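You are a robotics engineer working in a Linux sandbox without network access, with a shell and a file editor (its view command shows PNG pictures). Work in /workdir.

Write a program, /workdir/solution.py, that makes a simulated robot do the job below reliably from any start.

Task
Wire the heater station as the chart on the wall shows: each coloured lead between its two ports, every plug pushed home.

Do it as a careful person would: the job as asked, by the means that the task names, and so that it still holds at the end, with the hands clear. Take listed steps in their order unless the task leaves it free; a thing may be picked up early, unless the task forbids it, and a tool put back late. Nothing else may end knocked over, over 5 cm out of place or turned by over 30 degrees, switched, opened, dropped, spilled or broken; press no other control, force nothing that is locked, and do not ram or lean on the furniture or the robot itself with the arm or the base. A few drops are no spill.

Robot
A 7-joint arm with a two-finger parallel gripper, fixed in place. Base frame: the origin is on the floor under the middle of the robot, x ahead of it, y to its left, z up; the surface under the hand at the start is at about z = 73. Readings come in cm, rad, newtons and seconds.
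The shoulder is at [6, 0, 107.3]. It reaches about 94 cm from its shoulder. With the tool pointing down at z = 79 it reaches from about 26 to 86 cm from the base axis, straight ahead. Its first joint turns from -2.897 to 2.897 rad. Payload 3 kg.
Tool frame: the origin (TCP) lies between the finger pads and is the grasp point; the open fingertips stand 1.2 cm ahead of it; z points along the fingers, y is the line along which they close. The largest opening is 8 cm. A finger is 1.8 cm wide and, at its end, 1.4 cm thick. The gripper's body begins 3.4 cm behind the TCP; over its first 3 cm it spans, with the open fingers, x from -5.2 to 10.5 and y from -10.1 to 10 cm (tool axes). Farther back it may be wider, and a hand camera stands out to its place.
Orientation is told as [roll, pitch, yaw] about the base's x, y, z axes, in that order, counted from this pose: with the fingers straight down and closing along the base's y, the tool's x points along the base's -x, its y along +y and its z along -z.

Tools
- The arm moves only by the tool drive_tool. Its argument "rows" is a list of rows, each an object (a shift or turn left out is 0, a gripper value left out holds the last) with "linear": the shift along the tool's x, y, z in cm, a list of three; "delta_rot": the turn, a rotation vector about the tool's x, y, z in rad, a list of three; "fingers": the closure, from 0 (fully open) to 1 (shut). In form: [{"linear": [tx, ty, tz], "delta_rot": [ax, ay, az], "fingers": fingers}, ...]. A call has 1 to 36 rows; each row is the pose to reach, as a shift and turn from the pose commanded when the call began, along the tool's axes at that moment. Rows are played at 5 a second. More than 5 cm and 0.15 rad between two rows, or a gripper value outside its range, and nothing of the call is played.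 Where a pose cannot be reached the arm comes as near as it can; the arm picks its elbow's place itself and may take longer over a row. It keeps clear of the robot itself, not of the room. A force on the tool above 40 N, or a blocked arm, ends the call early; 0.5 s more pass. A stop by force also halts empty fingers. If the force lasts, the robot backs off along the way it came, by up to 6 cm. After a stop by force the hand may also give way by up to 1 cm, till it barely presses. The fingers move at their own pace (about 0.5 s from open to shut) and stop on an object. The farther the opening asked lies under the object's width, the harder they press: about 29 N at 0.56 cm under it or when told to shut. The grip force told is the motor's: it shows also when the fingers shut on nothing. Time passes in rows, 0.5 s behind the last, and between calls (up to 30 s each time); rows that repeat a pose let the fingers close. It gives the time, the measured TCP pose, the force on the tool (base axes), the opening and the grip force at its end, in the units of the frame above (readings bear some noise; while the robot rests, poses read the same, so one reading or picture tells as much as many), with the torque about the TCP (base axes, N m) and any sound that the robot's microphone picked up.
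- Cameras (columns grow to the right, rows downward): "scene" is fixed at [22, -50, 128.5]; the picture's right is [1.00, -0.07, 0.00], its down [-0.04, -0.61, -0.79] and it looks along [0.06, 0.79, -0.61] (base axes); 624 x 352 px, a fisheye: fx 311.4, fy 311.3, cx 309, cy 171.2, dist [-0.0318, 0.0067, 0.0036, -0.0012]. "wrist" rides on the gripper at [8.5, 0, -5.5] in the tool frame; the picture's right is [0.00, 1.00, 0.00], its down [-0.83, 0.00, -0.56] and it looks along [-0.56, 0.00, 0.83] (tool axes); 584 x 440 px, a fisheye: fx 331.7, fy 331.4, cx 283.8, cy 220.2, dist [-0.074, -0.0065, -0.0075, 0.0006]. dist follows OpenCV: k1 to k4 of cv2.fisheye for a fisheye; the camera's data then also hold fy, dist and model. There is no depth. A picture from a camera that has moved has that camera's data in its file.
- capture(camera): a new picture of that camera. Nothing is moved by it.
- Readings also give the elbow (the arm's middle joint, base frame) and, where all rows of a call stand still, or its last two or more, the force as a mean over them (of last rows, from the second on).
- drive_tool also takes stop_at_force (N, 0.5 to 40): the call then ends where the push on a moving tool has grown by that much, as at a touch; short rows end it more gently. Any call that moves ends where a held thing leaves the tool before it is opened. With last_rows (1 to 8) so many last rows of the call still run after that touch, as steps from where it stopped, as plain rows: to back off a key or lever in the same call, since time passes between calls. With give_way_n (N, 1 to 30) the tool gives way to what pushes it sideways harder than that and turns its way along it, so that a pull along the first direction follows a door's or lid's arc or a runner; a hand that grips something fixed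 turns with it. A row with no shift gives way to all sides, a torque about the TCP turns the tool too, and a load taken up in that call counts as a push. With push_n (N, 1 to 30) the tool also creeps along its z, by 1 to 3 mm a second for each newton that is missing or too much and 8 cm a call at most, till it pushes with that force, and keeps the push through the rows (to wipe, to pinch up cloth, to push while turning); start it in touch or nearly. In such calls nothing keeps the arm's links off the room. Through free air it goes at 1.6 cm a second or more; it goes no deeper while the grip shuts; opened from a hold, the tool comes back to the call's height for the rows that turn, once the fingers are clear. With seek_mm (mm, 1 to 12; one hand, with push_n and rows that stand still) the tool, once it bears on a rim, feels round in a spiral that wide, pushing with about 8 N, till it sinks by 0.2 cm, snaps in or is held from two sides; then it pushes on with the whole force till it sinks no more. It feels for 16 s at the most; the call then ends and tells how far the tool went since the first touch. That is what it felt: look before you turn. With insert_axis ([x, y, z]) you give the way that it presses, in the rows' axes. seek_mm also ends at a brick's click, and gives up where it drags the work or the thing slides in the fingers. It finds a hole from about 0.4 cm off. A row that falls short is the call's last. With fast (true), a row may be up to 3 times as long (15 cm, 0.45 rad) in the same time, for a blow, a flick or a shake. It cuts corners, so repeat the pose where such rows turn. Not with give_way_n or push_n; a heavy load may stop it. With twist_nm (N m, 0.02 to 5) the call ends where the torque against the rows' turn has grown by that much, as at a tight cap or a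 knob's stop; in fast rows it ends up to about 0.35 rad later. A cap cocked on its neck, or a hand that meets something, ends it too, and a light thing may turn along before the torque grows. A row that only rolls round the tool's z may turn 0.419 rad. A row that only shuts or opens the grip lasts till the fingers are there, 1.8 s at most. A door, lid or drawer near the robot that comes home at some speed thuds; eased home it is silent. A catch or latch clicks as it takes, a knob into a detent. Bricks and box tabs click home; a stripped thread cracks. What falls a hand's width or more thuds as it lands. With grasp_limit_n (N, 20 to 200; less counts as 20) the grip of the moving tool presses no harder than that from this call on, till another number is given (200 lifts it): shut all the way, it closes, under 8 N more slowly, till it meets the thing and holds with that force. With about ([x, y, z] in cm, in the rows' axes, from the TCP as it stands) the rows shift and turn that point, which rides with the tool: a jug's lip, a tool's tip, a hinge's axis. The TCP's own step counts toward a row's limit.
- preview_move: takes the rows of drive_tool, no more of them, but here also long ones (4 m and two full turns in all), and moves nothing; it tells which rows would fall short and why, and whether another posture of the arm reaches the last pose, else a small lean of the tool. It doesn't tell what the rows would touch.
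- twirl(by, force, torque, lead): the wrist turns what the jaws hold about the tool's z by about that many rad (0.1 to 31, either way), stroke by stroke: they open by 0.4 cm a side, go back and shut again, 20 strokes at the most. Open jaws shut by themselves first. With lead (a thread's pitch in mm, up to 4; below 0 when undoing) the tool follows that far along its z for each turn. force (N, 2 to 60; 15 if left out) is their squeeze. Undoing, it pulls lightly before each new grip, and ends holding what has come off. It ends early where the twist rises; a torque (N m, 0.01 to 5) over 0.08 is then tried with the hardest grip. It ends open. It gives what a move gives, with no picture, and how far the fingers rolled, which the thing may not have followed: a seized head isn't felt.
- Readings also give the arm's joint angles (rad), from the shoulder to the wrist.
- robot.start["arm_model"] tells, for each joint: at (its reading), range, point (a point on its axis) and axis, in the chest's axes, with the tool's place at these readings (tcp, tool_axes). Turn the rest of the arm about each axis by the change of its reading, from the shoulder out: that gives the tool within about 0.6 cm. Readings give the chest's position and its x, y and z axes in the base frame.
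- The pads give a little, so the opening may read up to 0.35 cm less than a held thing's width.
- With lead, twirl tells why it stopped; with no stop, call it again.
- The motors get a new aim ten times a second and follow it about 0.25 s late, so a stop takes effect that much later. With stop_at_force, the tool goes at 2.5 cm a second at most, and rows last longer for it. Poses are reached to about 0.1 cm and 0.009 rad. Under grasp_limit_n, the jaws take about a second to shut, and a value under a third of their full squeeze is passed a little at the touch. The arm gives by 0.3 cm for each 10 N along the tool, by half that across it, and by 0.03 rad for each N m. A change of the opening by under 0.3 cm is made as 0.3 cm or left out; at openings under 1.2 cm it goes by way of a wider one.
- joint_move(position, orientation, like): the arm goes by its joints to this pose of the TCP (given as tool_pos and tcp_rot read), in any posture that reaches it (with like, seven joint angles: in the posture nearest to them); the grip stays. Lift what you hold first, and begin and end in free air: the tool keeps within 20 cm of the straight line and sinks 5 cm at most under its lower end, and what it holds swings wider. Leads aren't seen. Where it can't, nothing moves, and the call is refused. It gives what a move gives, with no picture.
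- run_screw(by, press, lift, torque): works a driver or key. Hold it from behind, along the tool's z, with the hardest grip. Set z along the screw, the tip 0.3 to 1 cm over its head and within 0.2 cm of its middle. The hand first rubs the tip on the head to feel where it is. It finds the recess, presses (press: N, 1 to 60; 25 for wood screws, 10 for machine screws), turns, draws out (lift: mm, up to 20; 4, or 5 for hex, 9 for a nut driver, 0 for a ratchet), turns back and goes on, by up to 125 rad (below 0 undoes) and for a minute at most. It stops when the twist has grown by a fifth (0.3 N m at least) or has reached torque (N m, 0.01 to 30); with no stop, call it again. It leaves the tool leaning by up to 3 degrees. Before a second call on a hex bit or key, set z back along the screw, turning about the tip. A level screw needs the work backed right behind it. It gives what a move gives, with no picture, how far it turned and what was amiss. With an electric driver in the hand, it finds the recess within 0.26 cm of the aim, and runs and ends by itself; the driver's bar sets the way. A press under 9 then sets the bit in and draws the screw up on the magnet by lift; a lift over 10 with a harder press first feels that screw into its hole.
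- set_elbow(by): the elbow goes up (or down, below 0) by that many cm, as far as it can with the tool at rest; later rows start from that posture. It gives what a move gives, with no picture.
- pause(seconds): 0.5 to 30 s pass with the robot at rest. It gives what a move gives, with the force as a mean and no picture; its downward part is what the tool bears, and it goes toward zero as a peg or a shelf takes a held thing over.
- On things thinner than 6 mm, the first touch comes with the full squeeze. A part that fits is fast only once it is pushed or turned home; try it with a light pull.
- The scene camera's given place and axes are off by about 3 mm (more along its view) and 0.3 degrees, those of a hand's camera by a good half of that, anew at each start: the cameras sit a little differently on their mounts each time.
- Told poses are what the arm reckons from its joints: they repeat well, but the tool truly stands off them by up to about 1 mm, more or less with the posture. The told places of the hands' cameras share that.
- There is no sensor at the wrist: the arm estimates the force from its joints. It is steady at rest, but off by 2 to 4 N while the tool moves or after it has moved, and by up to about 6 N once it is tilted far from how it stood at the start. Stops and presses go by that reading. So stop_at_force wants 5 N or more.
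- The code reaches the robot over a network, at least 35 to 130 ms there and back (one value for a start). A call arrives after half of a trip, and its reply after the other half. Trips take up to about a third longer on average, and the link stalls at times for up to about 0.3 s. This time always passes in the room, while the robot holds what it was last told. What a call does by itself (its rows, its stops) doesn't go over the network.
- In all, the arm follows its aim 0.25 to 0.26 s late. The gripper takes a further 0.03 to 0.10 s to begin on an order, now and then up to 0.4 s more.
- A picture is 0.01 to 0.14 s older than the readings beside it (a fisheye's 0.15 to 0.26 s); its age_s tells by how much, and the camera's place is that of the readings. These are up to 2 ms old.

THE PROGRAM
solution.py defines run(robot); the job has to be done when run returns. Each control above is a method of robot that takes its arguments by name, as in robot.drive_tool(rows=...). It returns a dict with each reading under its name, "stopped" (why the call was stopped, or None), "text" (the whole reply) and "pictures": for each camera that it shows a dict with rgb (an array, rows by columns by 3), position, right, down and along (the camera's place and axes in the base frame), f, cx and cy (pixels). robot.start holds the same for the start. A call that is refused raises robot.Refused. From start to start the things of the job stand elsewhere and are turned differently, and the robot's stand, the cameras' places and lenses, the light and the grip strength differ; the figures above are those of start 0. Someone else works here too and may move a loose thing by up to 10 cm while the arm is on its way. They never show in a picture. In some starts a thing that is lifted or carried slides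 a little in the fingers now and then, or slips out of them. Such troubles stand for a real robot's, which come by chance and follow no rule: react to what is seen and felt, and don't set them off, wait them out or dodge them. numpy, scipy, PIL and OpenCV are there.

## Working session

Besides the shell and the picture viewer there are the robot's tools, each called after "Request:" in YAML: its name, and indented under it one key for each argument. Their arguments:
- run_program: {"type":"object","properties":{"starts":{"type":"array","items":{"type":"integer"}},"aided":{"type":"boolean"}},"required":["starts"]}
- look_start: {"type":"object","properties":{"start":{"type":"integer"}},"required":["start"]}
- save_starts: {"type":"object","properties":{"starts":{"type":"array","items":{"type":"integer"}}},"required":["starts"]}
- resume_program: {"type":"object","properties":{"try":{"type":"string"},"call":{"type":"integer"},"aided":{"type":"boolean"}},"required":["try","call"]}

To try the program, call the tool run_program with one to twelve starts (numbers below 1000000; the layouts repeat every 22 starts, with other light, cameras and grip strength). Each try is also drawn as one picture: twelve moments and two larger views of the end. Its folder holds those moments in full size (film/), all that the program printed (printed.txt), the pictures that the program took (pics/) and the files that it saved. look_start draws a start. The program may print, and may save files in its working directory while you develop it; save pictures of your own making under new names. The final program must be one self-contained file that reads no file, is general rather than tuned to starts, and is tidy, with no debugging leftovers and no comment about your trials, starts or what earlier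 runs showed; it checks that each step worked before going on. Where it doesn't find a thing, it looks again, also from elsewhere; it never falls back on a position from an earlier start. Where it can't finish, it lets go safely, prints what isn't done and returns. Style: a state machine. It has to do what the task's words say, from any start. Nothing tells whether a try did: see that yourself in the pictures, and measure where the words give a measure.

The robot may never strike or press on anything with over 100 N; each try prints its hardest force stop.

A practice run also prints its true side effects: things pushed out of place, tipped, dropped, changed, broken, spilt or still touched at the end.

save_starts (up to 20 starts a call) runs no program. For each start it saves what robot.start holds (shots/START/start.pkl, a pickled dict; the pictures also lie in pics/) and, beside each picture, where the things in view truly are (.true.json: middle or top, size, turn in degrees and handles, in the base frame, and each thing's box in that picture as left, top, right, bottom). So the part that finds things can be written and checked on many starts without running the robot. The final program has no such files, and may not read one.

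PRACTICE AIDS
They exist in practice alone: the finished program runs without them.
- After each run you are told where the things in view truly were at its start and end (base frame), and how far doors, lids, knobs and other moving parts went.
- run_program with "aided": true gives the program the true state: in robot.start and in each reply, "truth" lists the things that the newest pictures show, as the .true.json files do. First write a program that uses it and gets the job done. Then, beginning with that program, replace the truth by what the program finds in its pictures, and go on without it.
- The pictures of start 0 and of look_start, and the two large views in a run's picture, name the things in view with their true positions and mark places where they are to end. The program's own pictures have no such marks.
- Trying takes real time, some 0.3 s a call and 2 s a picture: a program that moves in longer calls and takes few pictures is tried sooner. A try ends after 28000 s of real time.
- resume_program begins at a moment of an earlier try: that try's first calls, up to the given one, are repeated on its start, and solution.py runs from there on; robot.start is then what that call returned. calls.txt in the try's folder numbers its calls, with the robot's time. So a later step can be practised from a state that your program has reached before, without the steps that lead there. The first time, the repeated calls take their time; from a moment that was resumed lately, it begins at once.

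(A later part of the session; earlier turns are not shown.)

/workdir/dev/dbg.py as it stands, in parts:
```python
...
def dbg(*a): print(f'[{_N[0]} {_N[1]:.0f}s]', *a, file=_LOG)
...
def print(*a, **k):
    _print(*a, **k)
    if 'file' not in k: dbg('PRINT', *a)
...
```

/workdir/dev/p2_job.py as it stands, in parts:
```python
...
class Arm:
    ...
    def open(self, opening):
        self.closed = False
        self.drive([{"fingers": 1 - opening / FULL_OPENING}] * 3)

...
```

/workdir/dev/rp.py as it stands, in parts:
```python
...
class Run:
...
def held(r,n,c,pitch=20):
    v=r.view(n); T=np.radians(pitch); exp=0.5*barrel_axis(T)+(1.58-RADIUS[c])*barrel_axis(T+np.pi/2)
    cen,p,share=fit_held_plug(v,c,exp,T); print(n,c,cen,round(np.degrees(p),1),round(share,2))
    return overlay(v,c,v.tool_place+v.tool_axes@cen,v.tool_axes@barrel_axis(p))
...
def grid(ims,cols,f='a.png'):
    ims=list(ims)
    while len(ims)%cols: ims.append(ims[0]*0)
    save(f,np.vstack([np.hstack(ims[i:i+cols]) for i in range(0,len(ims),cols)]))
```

```bash
cd /workdir/dev; python - <<'E'
from rp import *
r=Run('013_start19')
for q in r.log[582:612]:
    if 'tool_pos' in q and q['n'] not in range(590,596): print(q['n'],q['call'][0][:5],len(q['call'][1].get('rows',[])),np.round(q['tool_pos']),np.round(q['tcp_rot'],2),np.round(q['joint angles'],1))
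a=Run('013_start17'); L=open(a.dir+'/dbg.txt').read().split('\n')
ns=[int(l[1:].split()[0]) for l in L if 'fit_held_plug white' in l]
b=Run('013_start14'); nb=[int(l[1:].split()[0]) for l in open(b.dir+'/dbg.txt') if 'fit_held_plug red' in l]
grid([held(a,ns[k],'white',p) for k,p in ((0,28),(3,25),(4,23),(8,25),(10,25))]+[held(b,nb[0],'red',23)],6)
E
```

```text
583 joint 0 [ 42. -14. 100.] [ 0.   -0.35  0.12] [-0.9 -0.6  0.6  2.8  0.8  0.7 -1.1]
584 drive 7 [ 42. -14.  87.] [ 0.   -0.35  0.11] [-0.7 -0.   0.5  2.8  1.3  0.1 -1.6]
586 drive 3 [ 42. -14.  87.] [ 0.   -0.35  0.11] [-0.7 -0.   0.5  2.8  1.3  0.1 -1.6]
587 drive 3 [ 43. -14.  78.] [-0.   -0.35  0.14] [-0.5  0.3  0.3  2.5  2.2  0.1 -2.6]
588 drive 4 [ 42. -14.  78.] [ 0.   -0.35  0.14] [-0.5  0.3  0.3  2.5  2.1  0.1 -2.6]
589 set_e 0 [ 42. -14.  78.] [ 0.   -0.35  0.14] [-0.5  0.3  0.3  2.5  2.1  0.1 -2.6]
596 drive 4 [ 42. -14.  75.] [ 0.   -0.34  0.12] [-0.4  0.4  0.1  2.5  2.3  0.1 -2.7]
597 drive 4 [ 42. -14.  75.] [ 0.   -0.34  0.12] [-0.4  0.4  0.1  2.5  2.3  0.1 -2.8]
598 drive 4 [ 42. -14.  75.] [ 0.   -0.34  0.12] [-0.4  0.4  0.1  2.5  2.3  0.1 -2.8]
599 drive 4 [ 42. -14.  75.] [ 0.   -0.34  0.12] [-0.4  0.4  0.1  2.5  2.3  0.1 -2.8]
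600 drive 10 [43. -6. 79.] [ 0.   -0.35 -0.39] [ 0.6  0.4 -0.5  2.5  2.5  0.  -2. ]
601 drive 10 [43. -6. 75.] [ 0.   -0.35 -0.39] [ 0.6  0.5 -0.5  2.5  2.6  0.1 -2. ]
602 drive 3 [43. -6. 75.] [-0.   -0.34 -0.39] [ 0.6  0.5 -0.5  2.5  2.6  0.1 -2. ]
603 drive 3 [43. -6. 87.] [-0.   -0.35 -0.38] [ 0.   0.1  0.   2.5  2.4 -0.2 -2. ]
604 drive 9 [ 46. -15.  92.] [-0.   -0.21 -0.27] [-0.9  0.2  0.7  2.2  2.9 -0.6 -3. ]
605 drive 3 [ 46. -15.  92.] [-0.   -0.21 -0.27] [-0.9  0.2  0.7  2.2  2.9 -0.6 -3. ]
606 drive 1 [ 46. -15.  92.] [-0.   -0.21 -0.27] [-0.9  0.2  0.7  2.2  2.9 -0.6 -3. ]
607 drive 1 [ 46. -15.  92.] [-0.   -0.21 -0.27] [-0.9  0.2  0.7  2.2  2.9 -0.6 -3. ]
608 set_e 0 [ 46. -15.  92.] [-0.   -0.21 -0.27] [-0.9  0.2  0.7  2.2  2.9 -0.6 -3. ]
609 pause 0 [ 46. -15.  92.] [-0.   -0.21 -0.27] [-0.9  0.2  0.7  2.2  2.9 -0.6 -3. ]
610 drive 7 [ 46. -15.  92.] [-0.   -0.21 -0.26] [-1.   0.2  0.7  2.2  2.9 -0.6 -3. ]
611 drive 3 [ 46. -15.  92.] [-0.   -0.21 -0.26] [-1.   0.2  0.7  2.2  2.9 -0.6 -3. ]
612 drive 1 [ 46. -15.  92.] [-0.   -0.21 -0.26] [-1.   0.2  0.7  2.2  2.9 -0.6 -3. ]
727 white [0.55 0.01 0.18] 32.0 0.38
783 white [-0.14  0.    1.03] 25.0 0.73
829 white [-0.7   0.01  1.01] 21.9 0.48
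872 white [-0.24  0.02  0.49] 30.7 0.23
911 white [-0.19  0.05  0.41] 30.7 0.22
342 red [-0.48  0.    0.79] 21.9 0.38
```

View /workdir/dev/a.png

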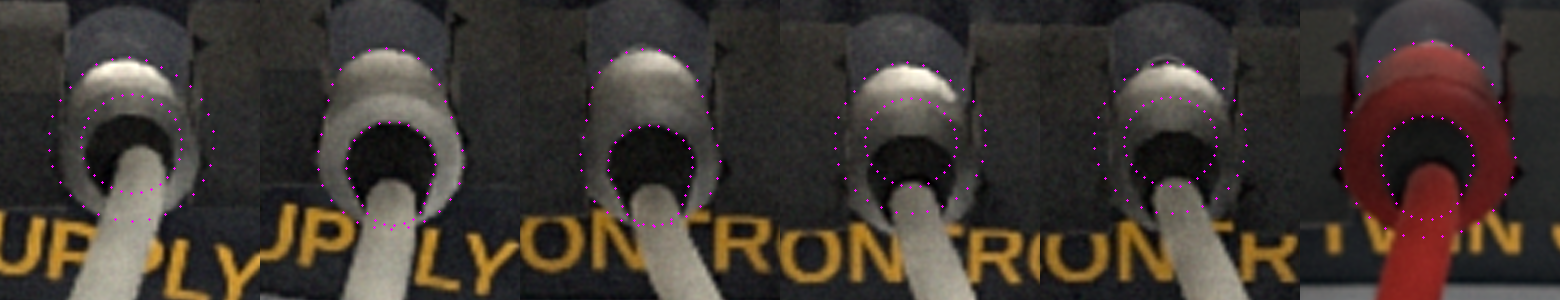

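```bash
cd /workdir/dev && wc -l p1_vision.py p2_job.py && cat p1_vision.py | sed -n 1,420p
```

```text
  681 p1_vision.py
  855 p2_job.py
 1536 total
"""Wire the heater station as the chart on the wall shows.

The hand camera finds the row of ports and reads the chart. Leads that lie in
front of the units are laid aside. Each lead is then lifted by one plug, laid
out so that its other plug lands on a free spot, and both plugs are pushed
home; the supply lead comes last. Lengths are in cm, angles in rad, forces in N.
"""
from collections import Counter
from contextlib import suppress
from dataclasses import dataclass, field, replace
from enum import Enum, auto
from itertools import product, takewhile

import cv2
import numpy as np
from scipy import ndimage, optimize
from scipy.spatial.transform import Rotation

TABLE = 73.0
UP = np.array([0.0, 0.0, 1.0])

# Plugs: a strain relief, a coloured barrel and a pin, in that order.
BARREL = 3.0
RELIEF = 1.0
RELIEF_RADIUS = 0.42
RADIUS = {"red": 0.8, "blue": 0.8, "yellow": 0.65, "green": 0.65, "white": 0.7}
PIN = {"red": 3.0, "blue": 3.0, "yellow": 1.4, "green": 1.4, "white": 1.0}
COLOURS = tuple(RADIUS)
SUPPLY_COLOUR = "white"
# Share of red, green and blue above or below grey, with the bench taken as grey.
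CHROMA = {"red": (0.239, -0.109, -0.129), "yellow": (0.146, 0.067, -0.211),
          "blue": (-0.145, -0.047, 0.194), "green": (-0.110, 0.173, -0.062)}
PORT_RADIUS = 1.25
PORT_COUNT = 2 * len(COLOURS)

# The hand camera's nominal place and axes (right, down, along) in the tool frame.
CAMERA_PLACE = np.array([8.5, 0.0, -5.45])
CAMERA_AXES = np.array([[0.0, 1.0, 0.0], [-0.8272, 0.0, -0.562], [-0.562, 0.0, 0.8272]])
FULL_OPENING = 8.0

# The arm and the hand.
DOWNWARD = np.diag([-1.0, 1.0, -1.0])
SHOULDER = np.array([6.0, 0.0, 107.3])
SWIVEL_MIDDLE, SWIVEL_RANGE = np.radians([45.0, 158.0])
WRIST_BACK, WRIST_ASIDE = 20.7, 8.8
EASY_STRETCH, MAX_STRETCH = 69.5, 71.2
EASY_POSTURE = np.array([0.0, 0.2, 0.0, 2.0, 0.0, 1.0, 0.0])
MAX_ROWS = 36
FINGER = 1.4
# Outer points of the hand in the tool frame: fingers, body, its box, camera and wrist.
HAND = np.array([(-0.9, y, 1.2) for y in (-2.9, 0, 2.9)]
                + [(x, y, -3.4) for x in (-2.4, 2.4) for y in np.linspace(-10.1, 10.1, 9)]
                + [(-5.2, y, -4.7) for y in (-4, 0, 4)]
                + [(10.5, y, z) for y in (-4.5, 0, 4.5) for z in (-3.4, -8)] + [(6, 0, -21)])

# How leads are held. The fingers lean forward, with the camera looking along the plug.
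TILT, MAX_TILT = np.radians([20.0, 25.5])
MAX_ROLL = 0.17
SURVEY_TILT = np.radians(-8.0)
PITCH_RANGE = np.radians([11.0, 32.0])
GRIP_OPENING = 2.8
NARROW_PLAY = 0.9
GRIP_SETBACK = 0.7
PLUG_GRIP_HEIGHT = 1.58
CORD_GRIP_HEIGHT = 1.51
EMPTY_WIDTH = 0.1
HOVER = 12.0

# How leads hang, and the room that they are given on the bench.
CORD_RADIUS = 0.2
SPARE_LENGTH = 24.0
HANG_OFFSET = 9.0
MAX_LIFT = 59.0
LOOP_DEPTH = 16.0
FRONT_DEPTH = 24.0
WORK_DEPTH = 43.0
BENCH_MARGIN = 26.0

GUARD = 10.0
RIM_FORCE = 8.0
SEAT_FORCE = 14.0
PUSH_FORCE = 30.0
SIDE_FORCE = 18.0
HOME_GAP = 0.3

LOOK_OFFSETS = (0.0, 4.0, -4.0, 7.0)
MAX_SURVEYS = 90
MAX_IDLE_SURVEYS = 8
MAX_TROUBLES = 40


def direction(heading, pitch=0.0):
    """Unit vector(s) with this heading about z and this rise."""
    heading = np.asarray(heading, float)
    return np.stack([np.cos(heading) * np.cos(pitch), np.sin(heading) * np.cos(pitch),
                     np.sin(pitch) + 0 * heading], -1)


def wrap(angle):
    return (angle + np.pi) % (2 * np.pi) - np.pi


def ramp(value, low, high):
    return np.clip((value - low) / (high - low), 0, 1)


def distance(a, b):
    """Distance on the bench's plane."""
    return np.linalg.norm((np.asarray(a) - np.asarray(b))[..., :2], axis=-1)


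def disc(diameter):
    size = int(diameter) | 1
    return cv2.getStructuringElement(cv2.MORPH_ELLIPSE, (size, size))


def sample(image, uv):
    """Bilinear values of a one-channel image at (column, row) places."""
    return ndimage.map_coordinates(image, [uv[..., 1], uv[..., 0]], order=1, mode="nearest")


def peaks(score, spacing, floor):
    """(row, column) of the local maxima above a floor, the highest first."""
    top = (score >= ndimage.maximum_filter(score, int(spacing) | 1)) & (score > floor)
    labels, count = ndimage.label(top)
    spots = np.round(ndimage.center_of_mass(top, labels, range(1, count + 1))).astype(int)
    return sorted(map(tuple, spots), key=lambda spot: -score[spot])


# ---------------------------------------------------------------- pictures

class View:
    """One picture of the hand's fisheye camera, with its geometry."""

    def __init__(self, picture, shift, balance, opening):
        self.rgb = np.asarray(picture["rgb"], np.float32) / np.float32(balance)
        self.axes = np.array([picture["right"], picture["down"], picture["along"]], float)
        self.tool_axes = self.axes.T @ CAMERA_AXES
        self.tool_place = np.array(picture["position"], float) - self.tool_axes @ CAMERA_PLACE
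        self.place = self.tool_place + self.tool_axes @ (CAMERA_PLACE + shift)
        self.focal = np.array([picture["f"], picture["fy"]])
        self.centre = np.array([picture["cx"], picture["cy"]])
        self.lens = np.r_[np.asarray(picture["dist"], float)[::-1], 1.0]
        self.opening = opening

    def project(self, points):
        q = (points - self.place) @ self.axes.T
        radius = np.hypot(q[..., 0], q[..., 1]) + 1e-9
        angle = np.minimum(np.arctan2(radius, q[..., 2]), 1.3)
        scale = angle * np.polyval(self.lens, angle * angle) / radius
        return q[..., :2] * scale[..., None] * self.focal + self.centre

    def warp(self, points):
        """The colours seen at a grid of points, and where the view of them is free."""
        uv = self.project(points).astype(np.float32)
        colours = cv2.remap(self.rgb, uv[..., 0], uv[..., 1], cv2.INTER_LINEAR)
        height, width = self.rgb.shape[:2]
        inside = ((uv >= 1) & (uv <= [width - 2, height - 2])).all(-1)
        inside &= np.linalg.norm(uv - self.centre, axis=-1) < 0.93 * self.focal[0]
        ray = (points - self.place) @ self.tool_axes
        reach = (CAMERA_PLACE[0] - 0.9) / np.maximum(-ray[..., 0], 1e-6)
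        across, ahead = np.abs(ray[..., 1] * reach), CAMERA_PLACE[2] + ray[..., 2] * reach
        half = self.opening / 2
        finger = (ahead < 1.4) & (across > 0.8 * half - 0.4) & (across < half + 3.4)
        return colours, inside & ~finger & (ahead > -2.6)

    def contrast(self, colour=None):
        """An image in which things of this colour are bright; with none, the brightness."""
        if colour in CHROMA:
            image = self.rgb @ np.float32(CHROMA[colour] / np.linalg.norm(CHROMA[colour]))
        else:
            image = self.rgb.mean(-1)
            if colour:
                image = image - np.ptp(cv2.GaussianBlur(self.rgb, (0, 0), 1.0), axis=-1)
        return cv2.GaussianBlur(image, (0, 0), 0.8)

    def tint(self, colour):
        """Like contrast, but alike in light and shade."""
        if colour in CHROMA:
            return self.contrast(colour) / (self.contrast() + 10)
        return np.log(self.contrast() + 10)


def hues(rgb):
    """How surely each pixel shows each of the saturated lead colours, 0 to 1."""
    chroma = (rgb - rgb.mean(-1, keepdims=True)) / (rgb.sum(-1, keepdims=True) + 25)
    size = np.linalg.norm(chroma, axis=-1) + 1e-6
    shares = {}
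    for colour, typical in CHROMA.items():
        norm = np.linalg.norm(typical)
        along = chroma @ np.float32(typical / norm)
        shares[colour] = np.float32(ramp(along / norm, 0.22, 0.55) * ramp(along / size, 0.84, 0.93))
    return shares


def camera_shift(view):
    """How far the camera sits from its told place, judged by the open fingers' pads."""
    pad = view.opening / 2 + 0.945
    dark, light = [], []
    for side in (1, -1):
        for z in np.linspace(-0.1, 0.8, 10):
            dark.append([0.9, side * (pad - 0.05), z])
            light.append([0.9, side * (pad + 0.05), z])
        for x in np.linspace(-0.6, 0.5, 10):
            dark.append([x, side * (pad - 0.035), -0.375])
            light.append([x, side * (pad + 0.035), -0.445])
    probes, image = np.array([light, dark]), view.contrast()

    def step(shifts):
        points = (probes - shifts[..., None, None, :]) @ view.tool_axes.T + view.tool_place
        values = sample(image, view.project(points))
        edges = (values[..., 0, :] - values[..., 1, :]).reshape(shifts.shape[:-1] + (4, -1))
        return np.sqrt(np.maximum(edges.mean(-1), 1e-3)).sum(-1)

    ticks = np.linspace(-0.8, 0.8, 21)
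    grid = np.stack(np.meshgrid(ticks, ticks, ticks), -1).reshape(-1, 3)
    best = grid[np.argmax(step(grid))]
    simplex = best + 0.05 * np.vstack([np.zeros(3), np.eye(3)])
    return optimize.minimize(lambda s: -step(s), best, method="Nelder-Mead",
                             options={"initial_simplex": simplex, "xatol": 1e-3}).x


def disc_score(image, inner, outer):
    """By how much a disc outshines its surround in nearly all directions (radii in pixels)."""
    level = cv2.GaussianBlur(np.log(image + 8), (0, 0), 0.3 * (outer - inner))
    steps = []
    for x, y, _ in direction(np.linspace(0, 2 * np.pi, 16, endpoint=False)):
        near, far = (np.roll(level, (round(r * y), round(r * x)), (0, 1)) for r in (inner, outer))
        steps.append(near - far)
    return np.sort(steps, axis=0)[3]


# ---------------------------------------------------------------- outlines

def outline(view, cloud):
    """Corners and outward normals of a convex body's outline in a picture."""
    uv = view.project(cloud)
    corners = uv[cv2.convexHull(uv.astype(np.float32), returnPoints=False)[:, 0]]
    sides = np.roll(corners, -1, 0) - corners
    normals = sides[:, ::-1] * [1, -1] / (np.linalg.norm(sides, axis=1, keepdims=True) + 1e-12)
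    return corners, normals


def along_outline(view, cloud, count):
    """Evenly spaced points of an outline, and the normals there."""
    corners, normals = outline(view, cloud)
    loop = np.vstack([corners, corners[:1]])
    arc = np.r_[0, np.cumsum(np.linalg.norm(np.diff(loop, axis=0), axis=1))]
    stops = (np.arange(count) + 0.5) * arc[-1] / count
    points = np.stack([np.interp(stops, arc, loop[:, k]) for k in (0, 1)], -1)
    return points, normals[np.searchsorted(arc, stops) - 1]


def find_edges(view, image, cloud, sign, count, window):
    """The strongest step of the right sign near each outline point, and its weight."""
    points, normals = along_outline(view, cloud, count)
    offsets = np.arange(-window, window + 0.01, 0.125)
    places = points[:, None] + offsets[:, None] * normals[:, None]
    step = sign * (sample(image, places - normals[:, None]) - sample(image, places + normals[:, None]))
    best = np.argmax(step * np.exp(-0.5 * (offsets / window) ** 2), axis=1)
    for _ in range(8):
        near = np.clip(best[:, None] + [-1, 0, 1], 0, len(offsets) - 1)
        best = near[np.arange(count), np.argmax(np.take_along_axis(step, near, 1), axis=1)]
    strength = step[np.arange(count), best]
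    weight = ramp(strength / max(np.percentile(strength, 80), 6.0), 0.12, 0.45)
    return places[np.arange(count), best], weight * (np.abs(offsets[best]) < window - 0.1)


def outline_strength(view, image, bodies):
    """How well the bodies' outlines lie on steps in the image."""
    total = 0.0
    for cloud, sign, count in bodies:
        points, normals = along_outline(view, cloud, count)
        step = sign * (sample(image, points - 1.5 * normals) - sample(image, points + 1.5 * normals))
        total += (np.sign(step) * np.sqrt(np.abs(step))).sum()
    return total


def fit_outlines(views, colour, model, guess, spread, windows=(5, 3, 2, 2)):
    """Fit model(x), a list of (points, sign, samples), to the edges in the views.

    Returns x and the share of the first body's outline that lies on an edge.
    """
    images = [view.contrast(colour) for view in views]
    guess = x = np.asarray(guess, float)

    def misfit(x, edges):
        bodies, parts = model(x), []
        for view, index, points, _ in edges:
            corners, normals = outline(view, bodies[index][0])
            parts.append(((points[:, None] - corners) * normals).sum(-1).max(1))
        return parts

    def residuals(step, edges):
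        parts = [gap * weight / np.sqrt(1 + (gap / 0.7) ** 2)
                 for gap, (*_, weight) in zip(misfit(x + step * 0.01, edges), edges)]
        return np.concatenate(parts + [(x + step * 0.01 - guess) / spread])

    for window in windows:
        edges = [(view, index) + find_edges(view, image, *body, window)
                 for view, image in zip(views, images) for index, body in enumerate(model(x))]
        x = x + 0.01 * optimize.least_squares(residuals, np.ones(len(x)), args=(edges,),
                                              diff_step=1e-3, max_nfev=15).x
    shares = [np.mean((np.abs(gap) < 1.0) & (weight > 0.3))
              for gap, (_, index, _, weight) in zip(misfit(x, edges), edges) if index == 0]
    return x, min(shares)


def rings(centre, axis, profile):
    """Points on circles round an axis; profile lists (place along it, radius)."""
    side = np.cross(UP, axis)
    side /= np.linalg.norm(side)
    turn = direction(np.linspace(0, 2 * np.pi, 40, endpoint=False))
    ring = turn[:, :1] * side + turn[:, 1:2] * np.cross(axis, side)
    return np.concatenate([centre + place * axis + radius * ring for place, radius in profile])


def plug_bodies(colour, centre, axis):
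    """The bright barrel and the dark strain relief of a plug, for fit_outlines."""
    half, radius = BARREL / 2, RADIUS[colour]
    barrel = [(-half, radius - 0.1), (0.1 - half, radius), (half - 0.1, radius), (half, radius - 0.1)]
    relief = [(-half, RELIEF_RADIUS), (-half - RELIEF, 0.28)]
    return [(rings(centre, axis, barrel), 1, 64), (rings(centre, axis, relief), -1, 24)]


# ---------------------------------------------------------------- the station

@dataclass
class Face:
    """The upright plane of the units' fronts; its heading points into the units."""
    point: np.ndarray
    heading: float

    @property
    def normal(self):
        return direction(self.heading)

    @property
    def left(self):
        return direction(self.heading + np.pi / 2)

    def at(self, side, depth, height):
        """The point so far to the left of the face's middle, in front of it and above the bench."""
        side, depth, height = (np.asarray(v, float)[..., None] for v in (side, depth, height))
        return self.point + side * self.left - depth * self.normal + height * UP

    def side(self, points):
        return (points - self.point) @ self.left

    def depth(self, points):
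        return (self.point - points) @ self.normal


def face_through(points):
    """The face that runs through these points, with its middle between the outer ones."""
    slope, offset = np.polyfit(points[:, 1], points[:, 0], 1)
    middle = (points[:, 1].min() + points[:, 1].max()) / 2
    return Face(np.array([offset + slope * middle, middle, TABLE]), -np.arctan(slope))


def mosaic(views, points):
    """Colours at a grid of points, each from the nearest view, with the bench at level 100."""
    image = np.full(points.shape, 100, np.float32)
    nearest = np.full(points.shape[:2], np.inf)
    for view in views:
        colours, free = view.warp(points)
        if not free.any():
            continue
        reach = np.where(free, distance(points, view.place), np.inf)
        closer = reach < nearest
        image[closer] = colours[closer] * (100 / np.median(colours[free][::7]))
        nearest[closer] = reach[closer]
    return image, np.isfinite(nearest)


def find_foot_line(views):
    """The face and half its length, from the line where the bench meets the dark units."""
    x, y = np.meshgrid(np.arange(55, 96, 0.2), np.arange(-65, 55, 0.5), indexing="ij")
    points = np.stack([x, y, np.full_like(x, TABLE)], -1)
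    image, _ = mosaic(views, points)
    level = np.log(ndimage.median_filter(image.min(-1), (9, 3)) + 5)
    drop = np.roll(level, 4, 0) - np.roll(ndimage.percentile_filter(level, 70, (21, 1)), -13, 0)
    drop[:4] = drop[-24:] = 0
    slope = np.roll(level, 2, 0) - np.roll(level, -2, 0)
    rows = np.argmax(np.minimum(drop, slope), axis=0)
    columns = np.flatnonzero(np.minimum(drop, slope).max(0) > 0.4)
    feet = points[rows[columns], columns]
    if len(feet) < 40:
        return None
    best = np.zeros(len(feet), bool)
    for lean in np.linspace(-0.3, 0.3, 61):
        offset = feet[:, 0] - lean * feet[:, 1]
        agree = np.abs(offset[:, None] - offset) < 0.5
        best = max(best, agree[np.argmax(agree.sum(1))], key=np.sum)
    feet = feet[best]
    runs = np.split(feet, np.flatnonzero(np.diff(feet[:, 1]) > 1.6) + 1)
    runs = [run for run in runs if len(run) >= 8]
    if sum(map(len, runs)) < 40:
        return None
    feet = np.concatenate(runs)
    return face_through(feet), np.ptp(feet[:, 1]) / 2


def port_sightings(view, face):
    """Where the port discs in a view lie on the face."""
    cell = 0.06
    height, side = np.meshgrid(np.arange(0.5, 9, cell), np.arange(-14, 14, cell), indexing="ij")
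    points = face.at(side + face.side(view.place), 0, height)
    image, free = view.warp(points)
    score = disc_score(image.min(-1), 1.0 / cell, 1.5 / cell)
    score *= cv2.erode(free.astype(np.uint8), disc(2.6 / cell), borderValue=0)
    found = []
    for spot in peaks(score, 3 / cell, 0.1):
        def place(x, start=points[spot]):
            return start + x[0] * face.left + x[1] * UP
        x, share = fit_outlines([view], None, lambda x: [(rings(place(x), face.normal, [(0, x[2])]), 1, 64)],
                                [0, 0, PORT_RADIUS], [0.5, 0.5, 0.05], (4, 2))
        if share > 0.6:
            found.append(place(x))
    return found
```

```bash
cd /workdir/dev && sed -n 420,681p p1_vision.py
```

```text
    return found


def locate_ports(views, face):
    """The face and the ports on it from left to right, each crossed from several views."""
    groups = []
    for view in views:
        for point in port_sightings(view, face):
            group = next((g for g in groups if np.linalg.norm(g[0][1] - point) < 1.8), None)
            if group is None:
                groups.append(group := [])
            group.append((view.place, point))
    crossings = []
    for group in groups:
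        rays = [(point - eye) / np.linalg.norm(point - eye) for eye, point in group]
        flats = [np.eye(3) - np.outer(ray, ray) for ray in rays]
        if np.linalg.eigvalsh(sum(flats))[0] > 0.05:
            crossings.append(np.linalg.solve(sum(flats), sum(f @ g[0] for f, g in zip(flats, group))))
    if len(crossings) < 4:
        return face, []
    face = face_through(np.array(crossings))
    ports = []
    for group in groups:
        hits = np.array([eye + (point - eye) * face.depth(eye) / ((point - eye) @ face.normal)
                         for eye, point in group])
        weights = [1 / (9 + face.side(eye - point + face.point) ** 2) for eye, point in group]
        ports.append(np.average(hits, axis=0, weights=weights))
    height = np.median([port[2] for port in ports])
    ports = sorted((p for p in ports if abs(p[2] - height) < 0.6), key=lambda p: -face.side(p))
    return face_through(np.array(ports)), ports


def read_chart(view, face):
    """The lead colour at each of the chart's port dots from left to right, or None."""
    cell, span = 0.1, 40.0
    height, side = np.meshgrid(np.arange(-25, 12, cell), np.arange(36, -36, -cell), indexing="ij")
    points = view.place + span * face.normal + side[..., None] * face.left + height[..., None] * UP
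    image, free = view.warp(points)
    smooth = cv2.GaussianBlur(image, (0, 0), 1.5)
    shares = hues(smooth)
    score = np.max([disc_score(image.max(-1), 0.25 * r / cell, r / cell) for r in (0.9, 1.1, 1.3)], axis=0)
    dots = np.array(peaks(score * free, 1.8 / cell, 0.35)).reshape(-1, 2)
    readings = []
    for row, _ in dots:
        line = dots[np.abs(dots[:, 0] - row) < 0.5 / cell][:PORT_COUNT]
        names = []
        for spot in map(tuple, line[np.argsort(line[:, 1])]):
            colour = max(shares, key=lambda c: shares[c][spot])
            names.append(colour if shares[colour][spot] > 0.5 else "white")
        if all(names.count(colour) == 2 for colour in COLOURS):
            readings.append(tuple(names))
    return Counter(readings).most_common(1)[0][0] if readings else None


# ---------------------------------------------------------------- the leads

@dataclass
class Plug:
    """A plug by the middle of its barrel and the way its pin points."""
    colour: str
    centre: np.ndarray
    heading: float
    pitch: float = 0.0
    score: float = 0.0

    @property
    def axis(self):
        return direction(self.heading, self.pitch)

    @property
    def pin(self):
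        """Points along the pin."""
        return self.centre + (BARREL / 2 + np.linspace(0, PIN[self.colour], 8))[:, None] * self.axis

    @property
    def body(self):
        """Points that cover the whole plug as seen from above."""
        places = [(s, t * RADIUS[self.colour]) for s in np.linspace(-BARREL / 2, BARREL / 2, 7) for t in (-1, 0, 1)]
        places += [(s, t) for s in np.arange(-BARREL / 2 - RELIEF, BARREL / 2 + PIN[self.colour] + 0.1, 0.5)
                   for t in (-0.3, 0.3)]
        return self.centre + np.array(places) @ direction([self.heading, self.heading + np.pi / 2])


def typical_level(level, valid, size):
    """The median brightness round each cell; invalid cells count as black and white by turns."""
    turns = np.indices(level.shape).sum(0) % 2 * 255
    return cv2.medianBlur(np.uint8(np.where(valid, np.clip(level, 0, 255), turns)), int(size) | 1)


class Plan:
    """A map from above of a part of the bench, with one layer for each lead colour."""

    def __init__(self, views, low, high, cell, face, height=0.6):
        self.low, self.cell = np.asarray(low[:2], float), cell
        x, y = np.meshgrid(np.arange(low[0], high[0], cell), np.arange(low[1], high[1], cell), indexing="ij")
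        self.points = np.stack([x, y, np.full_like(x, TABLE + height)], -1)
        image, seen = mosaic(views, self.points)
        image = cv2.GaussianBlur(image, (0, 0), 0.7)
        self.seen = seen & (face.depth(self.points) > 0.2)
        self.layers = hues(image)
        coloured = cv2.dilate(np.max(list(self.layers.values()), axis=0), disc(0.25 / cell))
        level = image.mean(-1)
        ground = cv2.morphologyEx(np.where(coloured > 0.3, 255, level), cv2.MORPH_OPEN, disc(3.4 / cell))
        ground = np.maximum(np.minimum(ground, level), typical_level(level, self.seen & (coloured < 0.3), 5 / cell))
        self.layers["white"] = np.float32(ramp(level / (ground + 1), 1.22, 1.5) * (1 - coloured))
        for layer in self.layers.values():
            layer *= self.seen
        self.clutter = np.max(list(self.layers.values()), axis=0)
        around = cv2.morphologyEx(level, cv2.MORPH_CLOSE, disc(1.5 / cell))
        self.dark = np.float32(ramp(1 - level / (np.minimum(around, 100) + 1), 0.15, 0.45) * (1 - self.clutter))

    def at(self, layer, points):
        return sample(layer, ((points[..., :2] - self.low) / self.cell)[..., ::-1])

    def plug_score(self, colour, centres, headings):
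        """How much each place and heading looks like a plug of this colour."""
        radius, layer = RADIUS[colour], self.layers[colour]
        ahead, side = direction(headings)[:, None], direction(headings + np.pi / 2)[:, None]

        def mean(image, lengths, widths):
            s, t = (v.reshape(-1, 1) for v in np.meshgrid(lengths, widths))
            return self.at(image, centres[:, None, None] + s * ahead + t * side).mean(-1)

        return (mean(layer, np.linspace(-1.25, 1.25, 6), [0.25 - radius, 0, radius - 0.25])
                - 0.7 * mean(layer, np.linspace(-1.3, 1.3, 4), [-radius - 0.3, radius + 0.3])
                - 0.3 * mean(layer, [2.2], [-0.55, 0.55]) - 0.2 * mean(layer, [-2.2], [0])
                + 0.3 * mean(self.dark, [-2.3, -2.0], [0]) + 0.3 * mean(layer, [-3.3, -2.9], [0]))

    def plugs(self, colour):
        """The plugs of this colour that lie on the bench, the clearest first."""
        kernel = disc(1.1 / self.cell).astype(np.float32)
        fill = cv2.GaussianBlur(cv2.filter2D(self.layers[colour], -1, kernel / kernel.sum()), (0, 0), 0.3 / self.cell)
        found = []
        for spot in peaks(fill, 1.2 / self.cell, 0.6)[:12]:
            centre, heading = self.points[spot], 0.0
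            for reach, turn, steps in ((1.2, np.pi, 37), (0.25, 0.15, 11)):
                ticks = np.linspace(-reach, reach, 11)
                centres = centre + np.stack(np.meshgrid(ticks, ticks, [0]), -1).reshape(-1, 3)
                headings = heading + np.linspace(-turn, turn, steps)
                scores = self.plug_score(colour, centres, headings)
                i, k = np.unravel_index(np.argmax(scores), scores.shape)
                centre, heading = centres[i], headings[k]
            if scores[i, k] > 0.9:
                found.append(Plug(colour, np.r_[centre[:2], TABLE + RADIUS[colour]], wrap(heading), 0.0, scores[i, k]))
        distinct = []
        for plug in sorted(found, key=lambda p: -p.score):
            if all(distance(plug.centre, other.centre) > 1.15 for other in distinct) and not any(
                    distance(plug.centre, other.centre) < 3 and abs((plug.centre - other.centre)
                    @ direction(other.heading + np.pi / 2)) < 1 for other in distinct):
                distinct.append(plug)
        return distinct[:2]

    def mask(self, colour, length):
        """Where this colour shows in patches of at least this length."""
        mask = self.layers[colour] > 0.45
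        labels, _ = ndimage.label(mask, np.ones((3, 3)))
        for index, box in enumerate(ndimage.find_objects(labels), 1):
            if max(part.stop - part.start for part in box) * self.cell < length:
                mask[box] &= labels[box] != index
        return mask

    def erase(self, colour, points):
        """Clear a layer round these points."""
        for row, column in np.round((points[:, :2] - self.low) / self.cell).astype(int):
            cv2.circle(self.layers[colour], (int(column), int(row)), round(0.7 / self.cell), 0, -1)

    def spots(self, colour):
        """Points that cover the lead of this colour."""
        stride = round(0.2 / self.cell)
        return self.points[::stride, ::stride][self.mask(colour, 1.5)[::stride, ::stride]]

    def crossings(self, upper, lower):
        """In how many places the upper lead shows in a gap of the lower one."""
        top, under = self.layers[upper] > 0.6, self.layers[lower] > 0.45
        bridged = np.zeros_like(top)
        for reach, way in product((0.6, 0.9), direction(np.linspace(0, np.pi, 12, endpoint=False))):
            step = np.round(reach / self.cell * way[:2]).astype(int)
            bridged |= np.roll(under, step, (0, 1)) & np.roll(under, -step, (0, 1))
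        return ndimage.label(cv2.dilate(np.uint8(top & bridged), disc(1.5 / self.cell)))[1]

    def cord(self, colour):
        """Points along the cord of this colour where it runs alone, and its headings there."""
        points = self.points[self.mask(colour, 4.0)]
        _, first = np.unique(np.floor(points[:, :2] / 0.6), axis=0, return_index=True)
        centres, headings = [], []
        for point in points[first]:
            near = points[distance(points, point) < 0.9]
            if len(near) * self.cell ** 2 < 0.3:
                continue
            sizes, axes = np.linalg.eigh(np.cov(near[:, :2].T))
            if sizes[0] < 0.2 ** 2 and sizes[1] > 0.4 ** 2:
                centres.append(near.mean(0))
                headings.append(np.arctan2(axes[1, 1], axes[0, 1]))
        return np.reshape(centres, (-1, 3)), np.array(headings)

    def clearance(self, colours):
        """A layer that gives the distance to the nearest lead of these colours."""
        leads = np.any([self.mask(colour, 1.5) for colour in colours], axis=0)
        return np.float32(ndimage.distance_transform_edt(~leads) * self.cell)


def fit_lying_plug(views, plug):
    """A plug's pose from close views, and how much of its outline they confirm.

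    With one view the plug is taken to lie flat on the bench.
    """
    def model(x):
        return plug_bodies(plug.colour, x[:3], direction(x[3], x[4]))

    rise, pitch = (0.01, 0.005) if len(views) == 1 else (0.15, 0.1)
    x, share = fit_outlines(views, plug.colour, model, np.r_[plug.centre, plug.heading, plug.pitch],
                            [0.5, 0.5, rise, 0.3, pitch], (8, 5, 3, 2))
    return Plug(plug.colour, x[:3], x[3], x[4]), share


def barrel_axis(pitch):
    """The axis, in the tool frame, of a held plug that lies level at this tilt of the tool."""
    return np.array([-np.cos(pitch), 0.0, np.sin(pitch)])


def fit_held_plug(view, colour, expected, pitch):
    """Barrel middle and pitch of the held plug in the tool frame, and the confirmed share.

    The barrel's rear face gives the place, the top of its front rim the pitch.
    """
    radius, axis = RADIUS[colour], view.tool_axes @ barrel_axis(pitch)

    def model(x):
        rear = view.tool_place + view.tool_axes @ x
        return [(rings(rear, axis, [(0, radius - 0.1), (0.1, radius)]), 1, 64),
                (rings(rear, axis, [(0, RELIEF_RADIUS)]), -1, 40)]

    image = view.contrast(colour)
    guesses = [expected + (ahead - BARREL / 2) * barrel_axis(pitch) + lower * barrel_axis(pitch + np.pi / 2)
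               for ahead in np.linspace(-1.2, 1.2, 7) for lower in np.linspace(-1.0, 1.4, 49)]
    guess = max(guesses, key=lambda x: outline_strength(view, image, model(x)))
    rear, share = fit_outlines([view], colour, model, guess, [0.4, 0.1, 0.4], (4, 3, 2, 2))

    def rim_step(trial):
        across, up, _ = direction(np.radians(np.linspace(45, 135, 15))).T
        ring = across[:, None] * [0, 1, 0] - up[:, None] * barrel_axis(trial + np.pi / 2)
        inner, outer = (sample(tint, view.project(view.tool_place + (
            rear + (BARREL - 0.05) * barrel_axis(trial) + (radius + margin) * ring) @ view.tool_axes.T))
            for margin in (-0.09, 0.05))
        return np.median(inner - outer) * np.exp(-0.5 * ((trial - pitch) / 0.25) ** 2)

    tint = view.tint(colour)
    pitch = max(pitch + np.linspace(-0.5, 0.15, 66), key=rim_step)
    return rear + BARREL / 2 * barrel_axis(pitch), pitch, share


def fit_seated_plug(view, colour, port, face):
    """The gap between a plugged barrel and the face, and the confirmed share of its outline."""
    def model(x):
        centre = port - (BARREL / 2 + x[0]) * face.normal + x[1] * face.left + x[2] * UP
        return plug_bodies(colour, centre, face.normal)

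    image = view.contrast(colour)
    guess = max(([gap, 0, 0] for gap in np.arange(-0.2, PIN[colour], 0.1)),
                key=lambda x: outline_strength(view, image, model(x)))
    x, share = fit_outlines([view], colour, model, guess, [0.5, 0.1, 0.02], (3, 2, 2))
    return x[0], share
```

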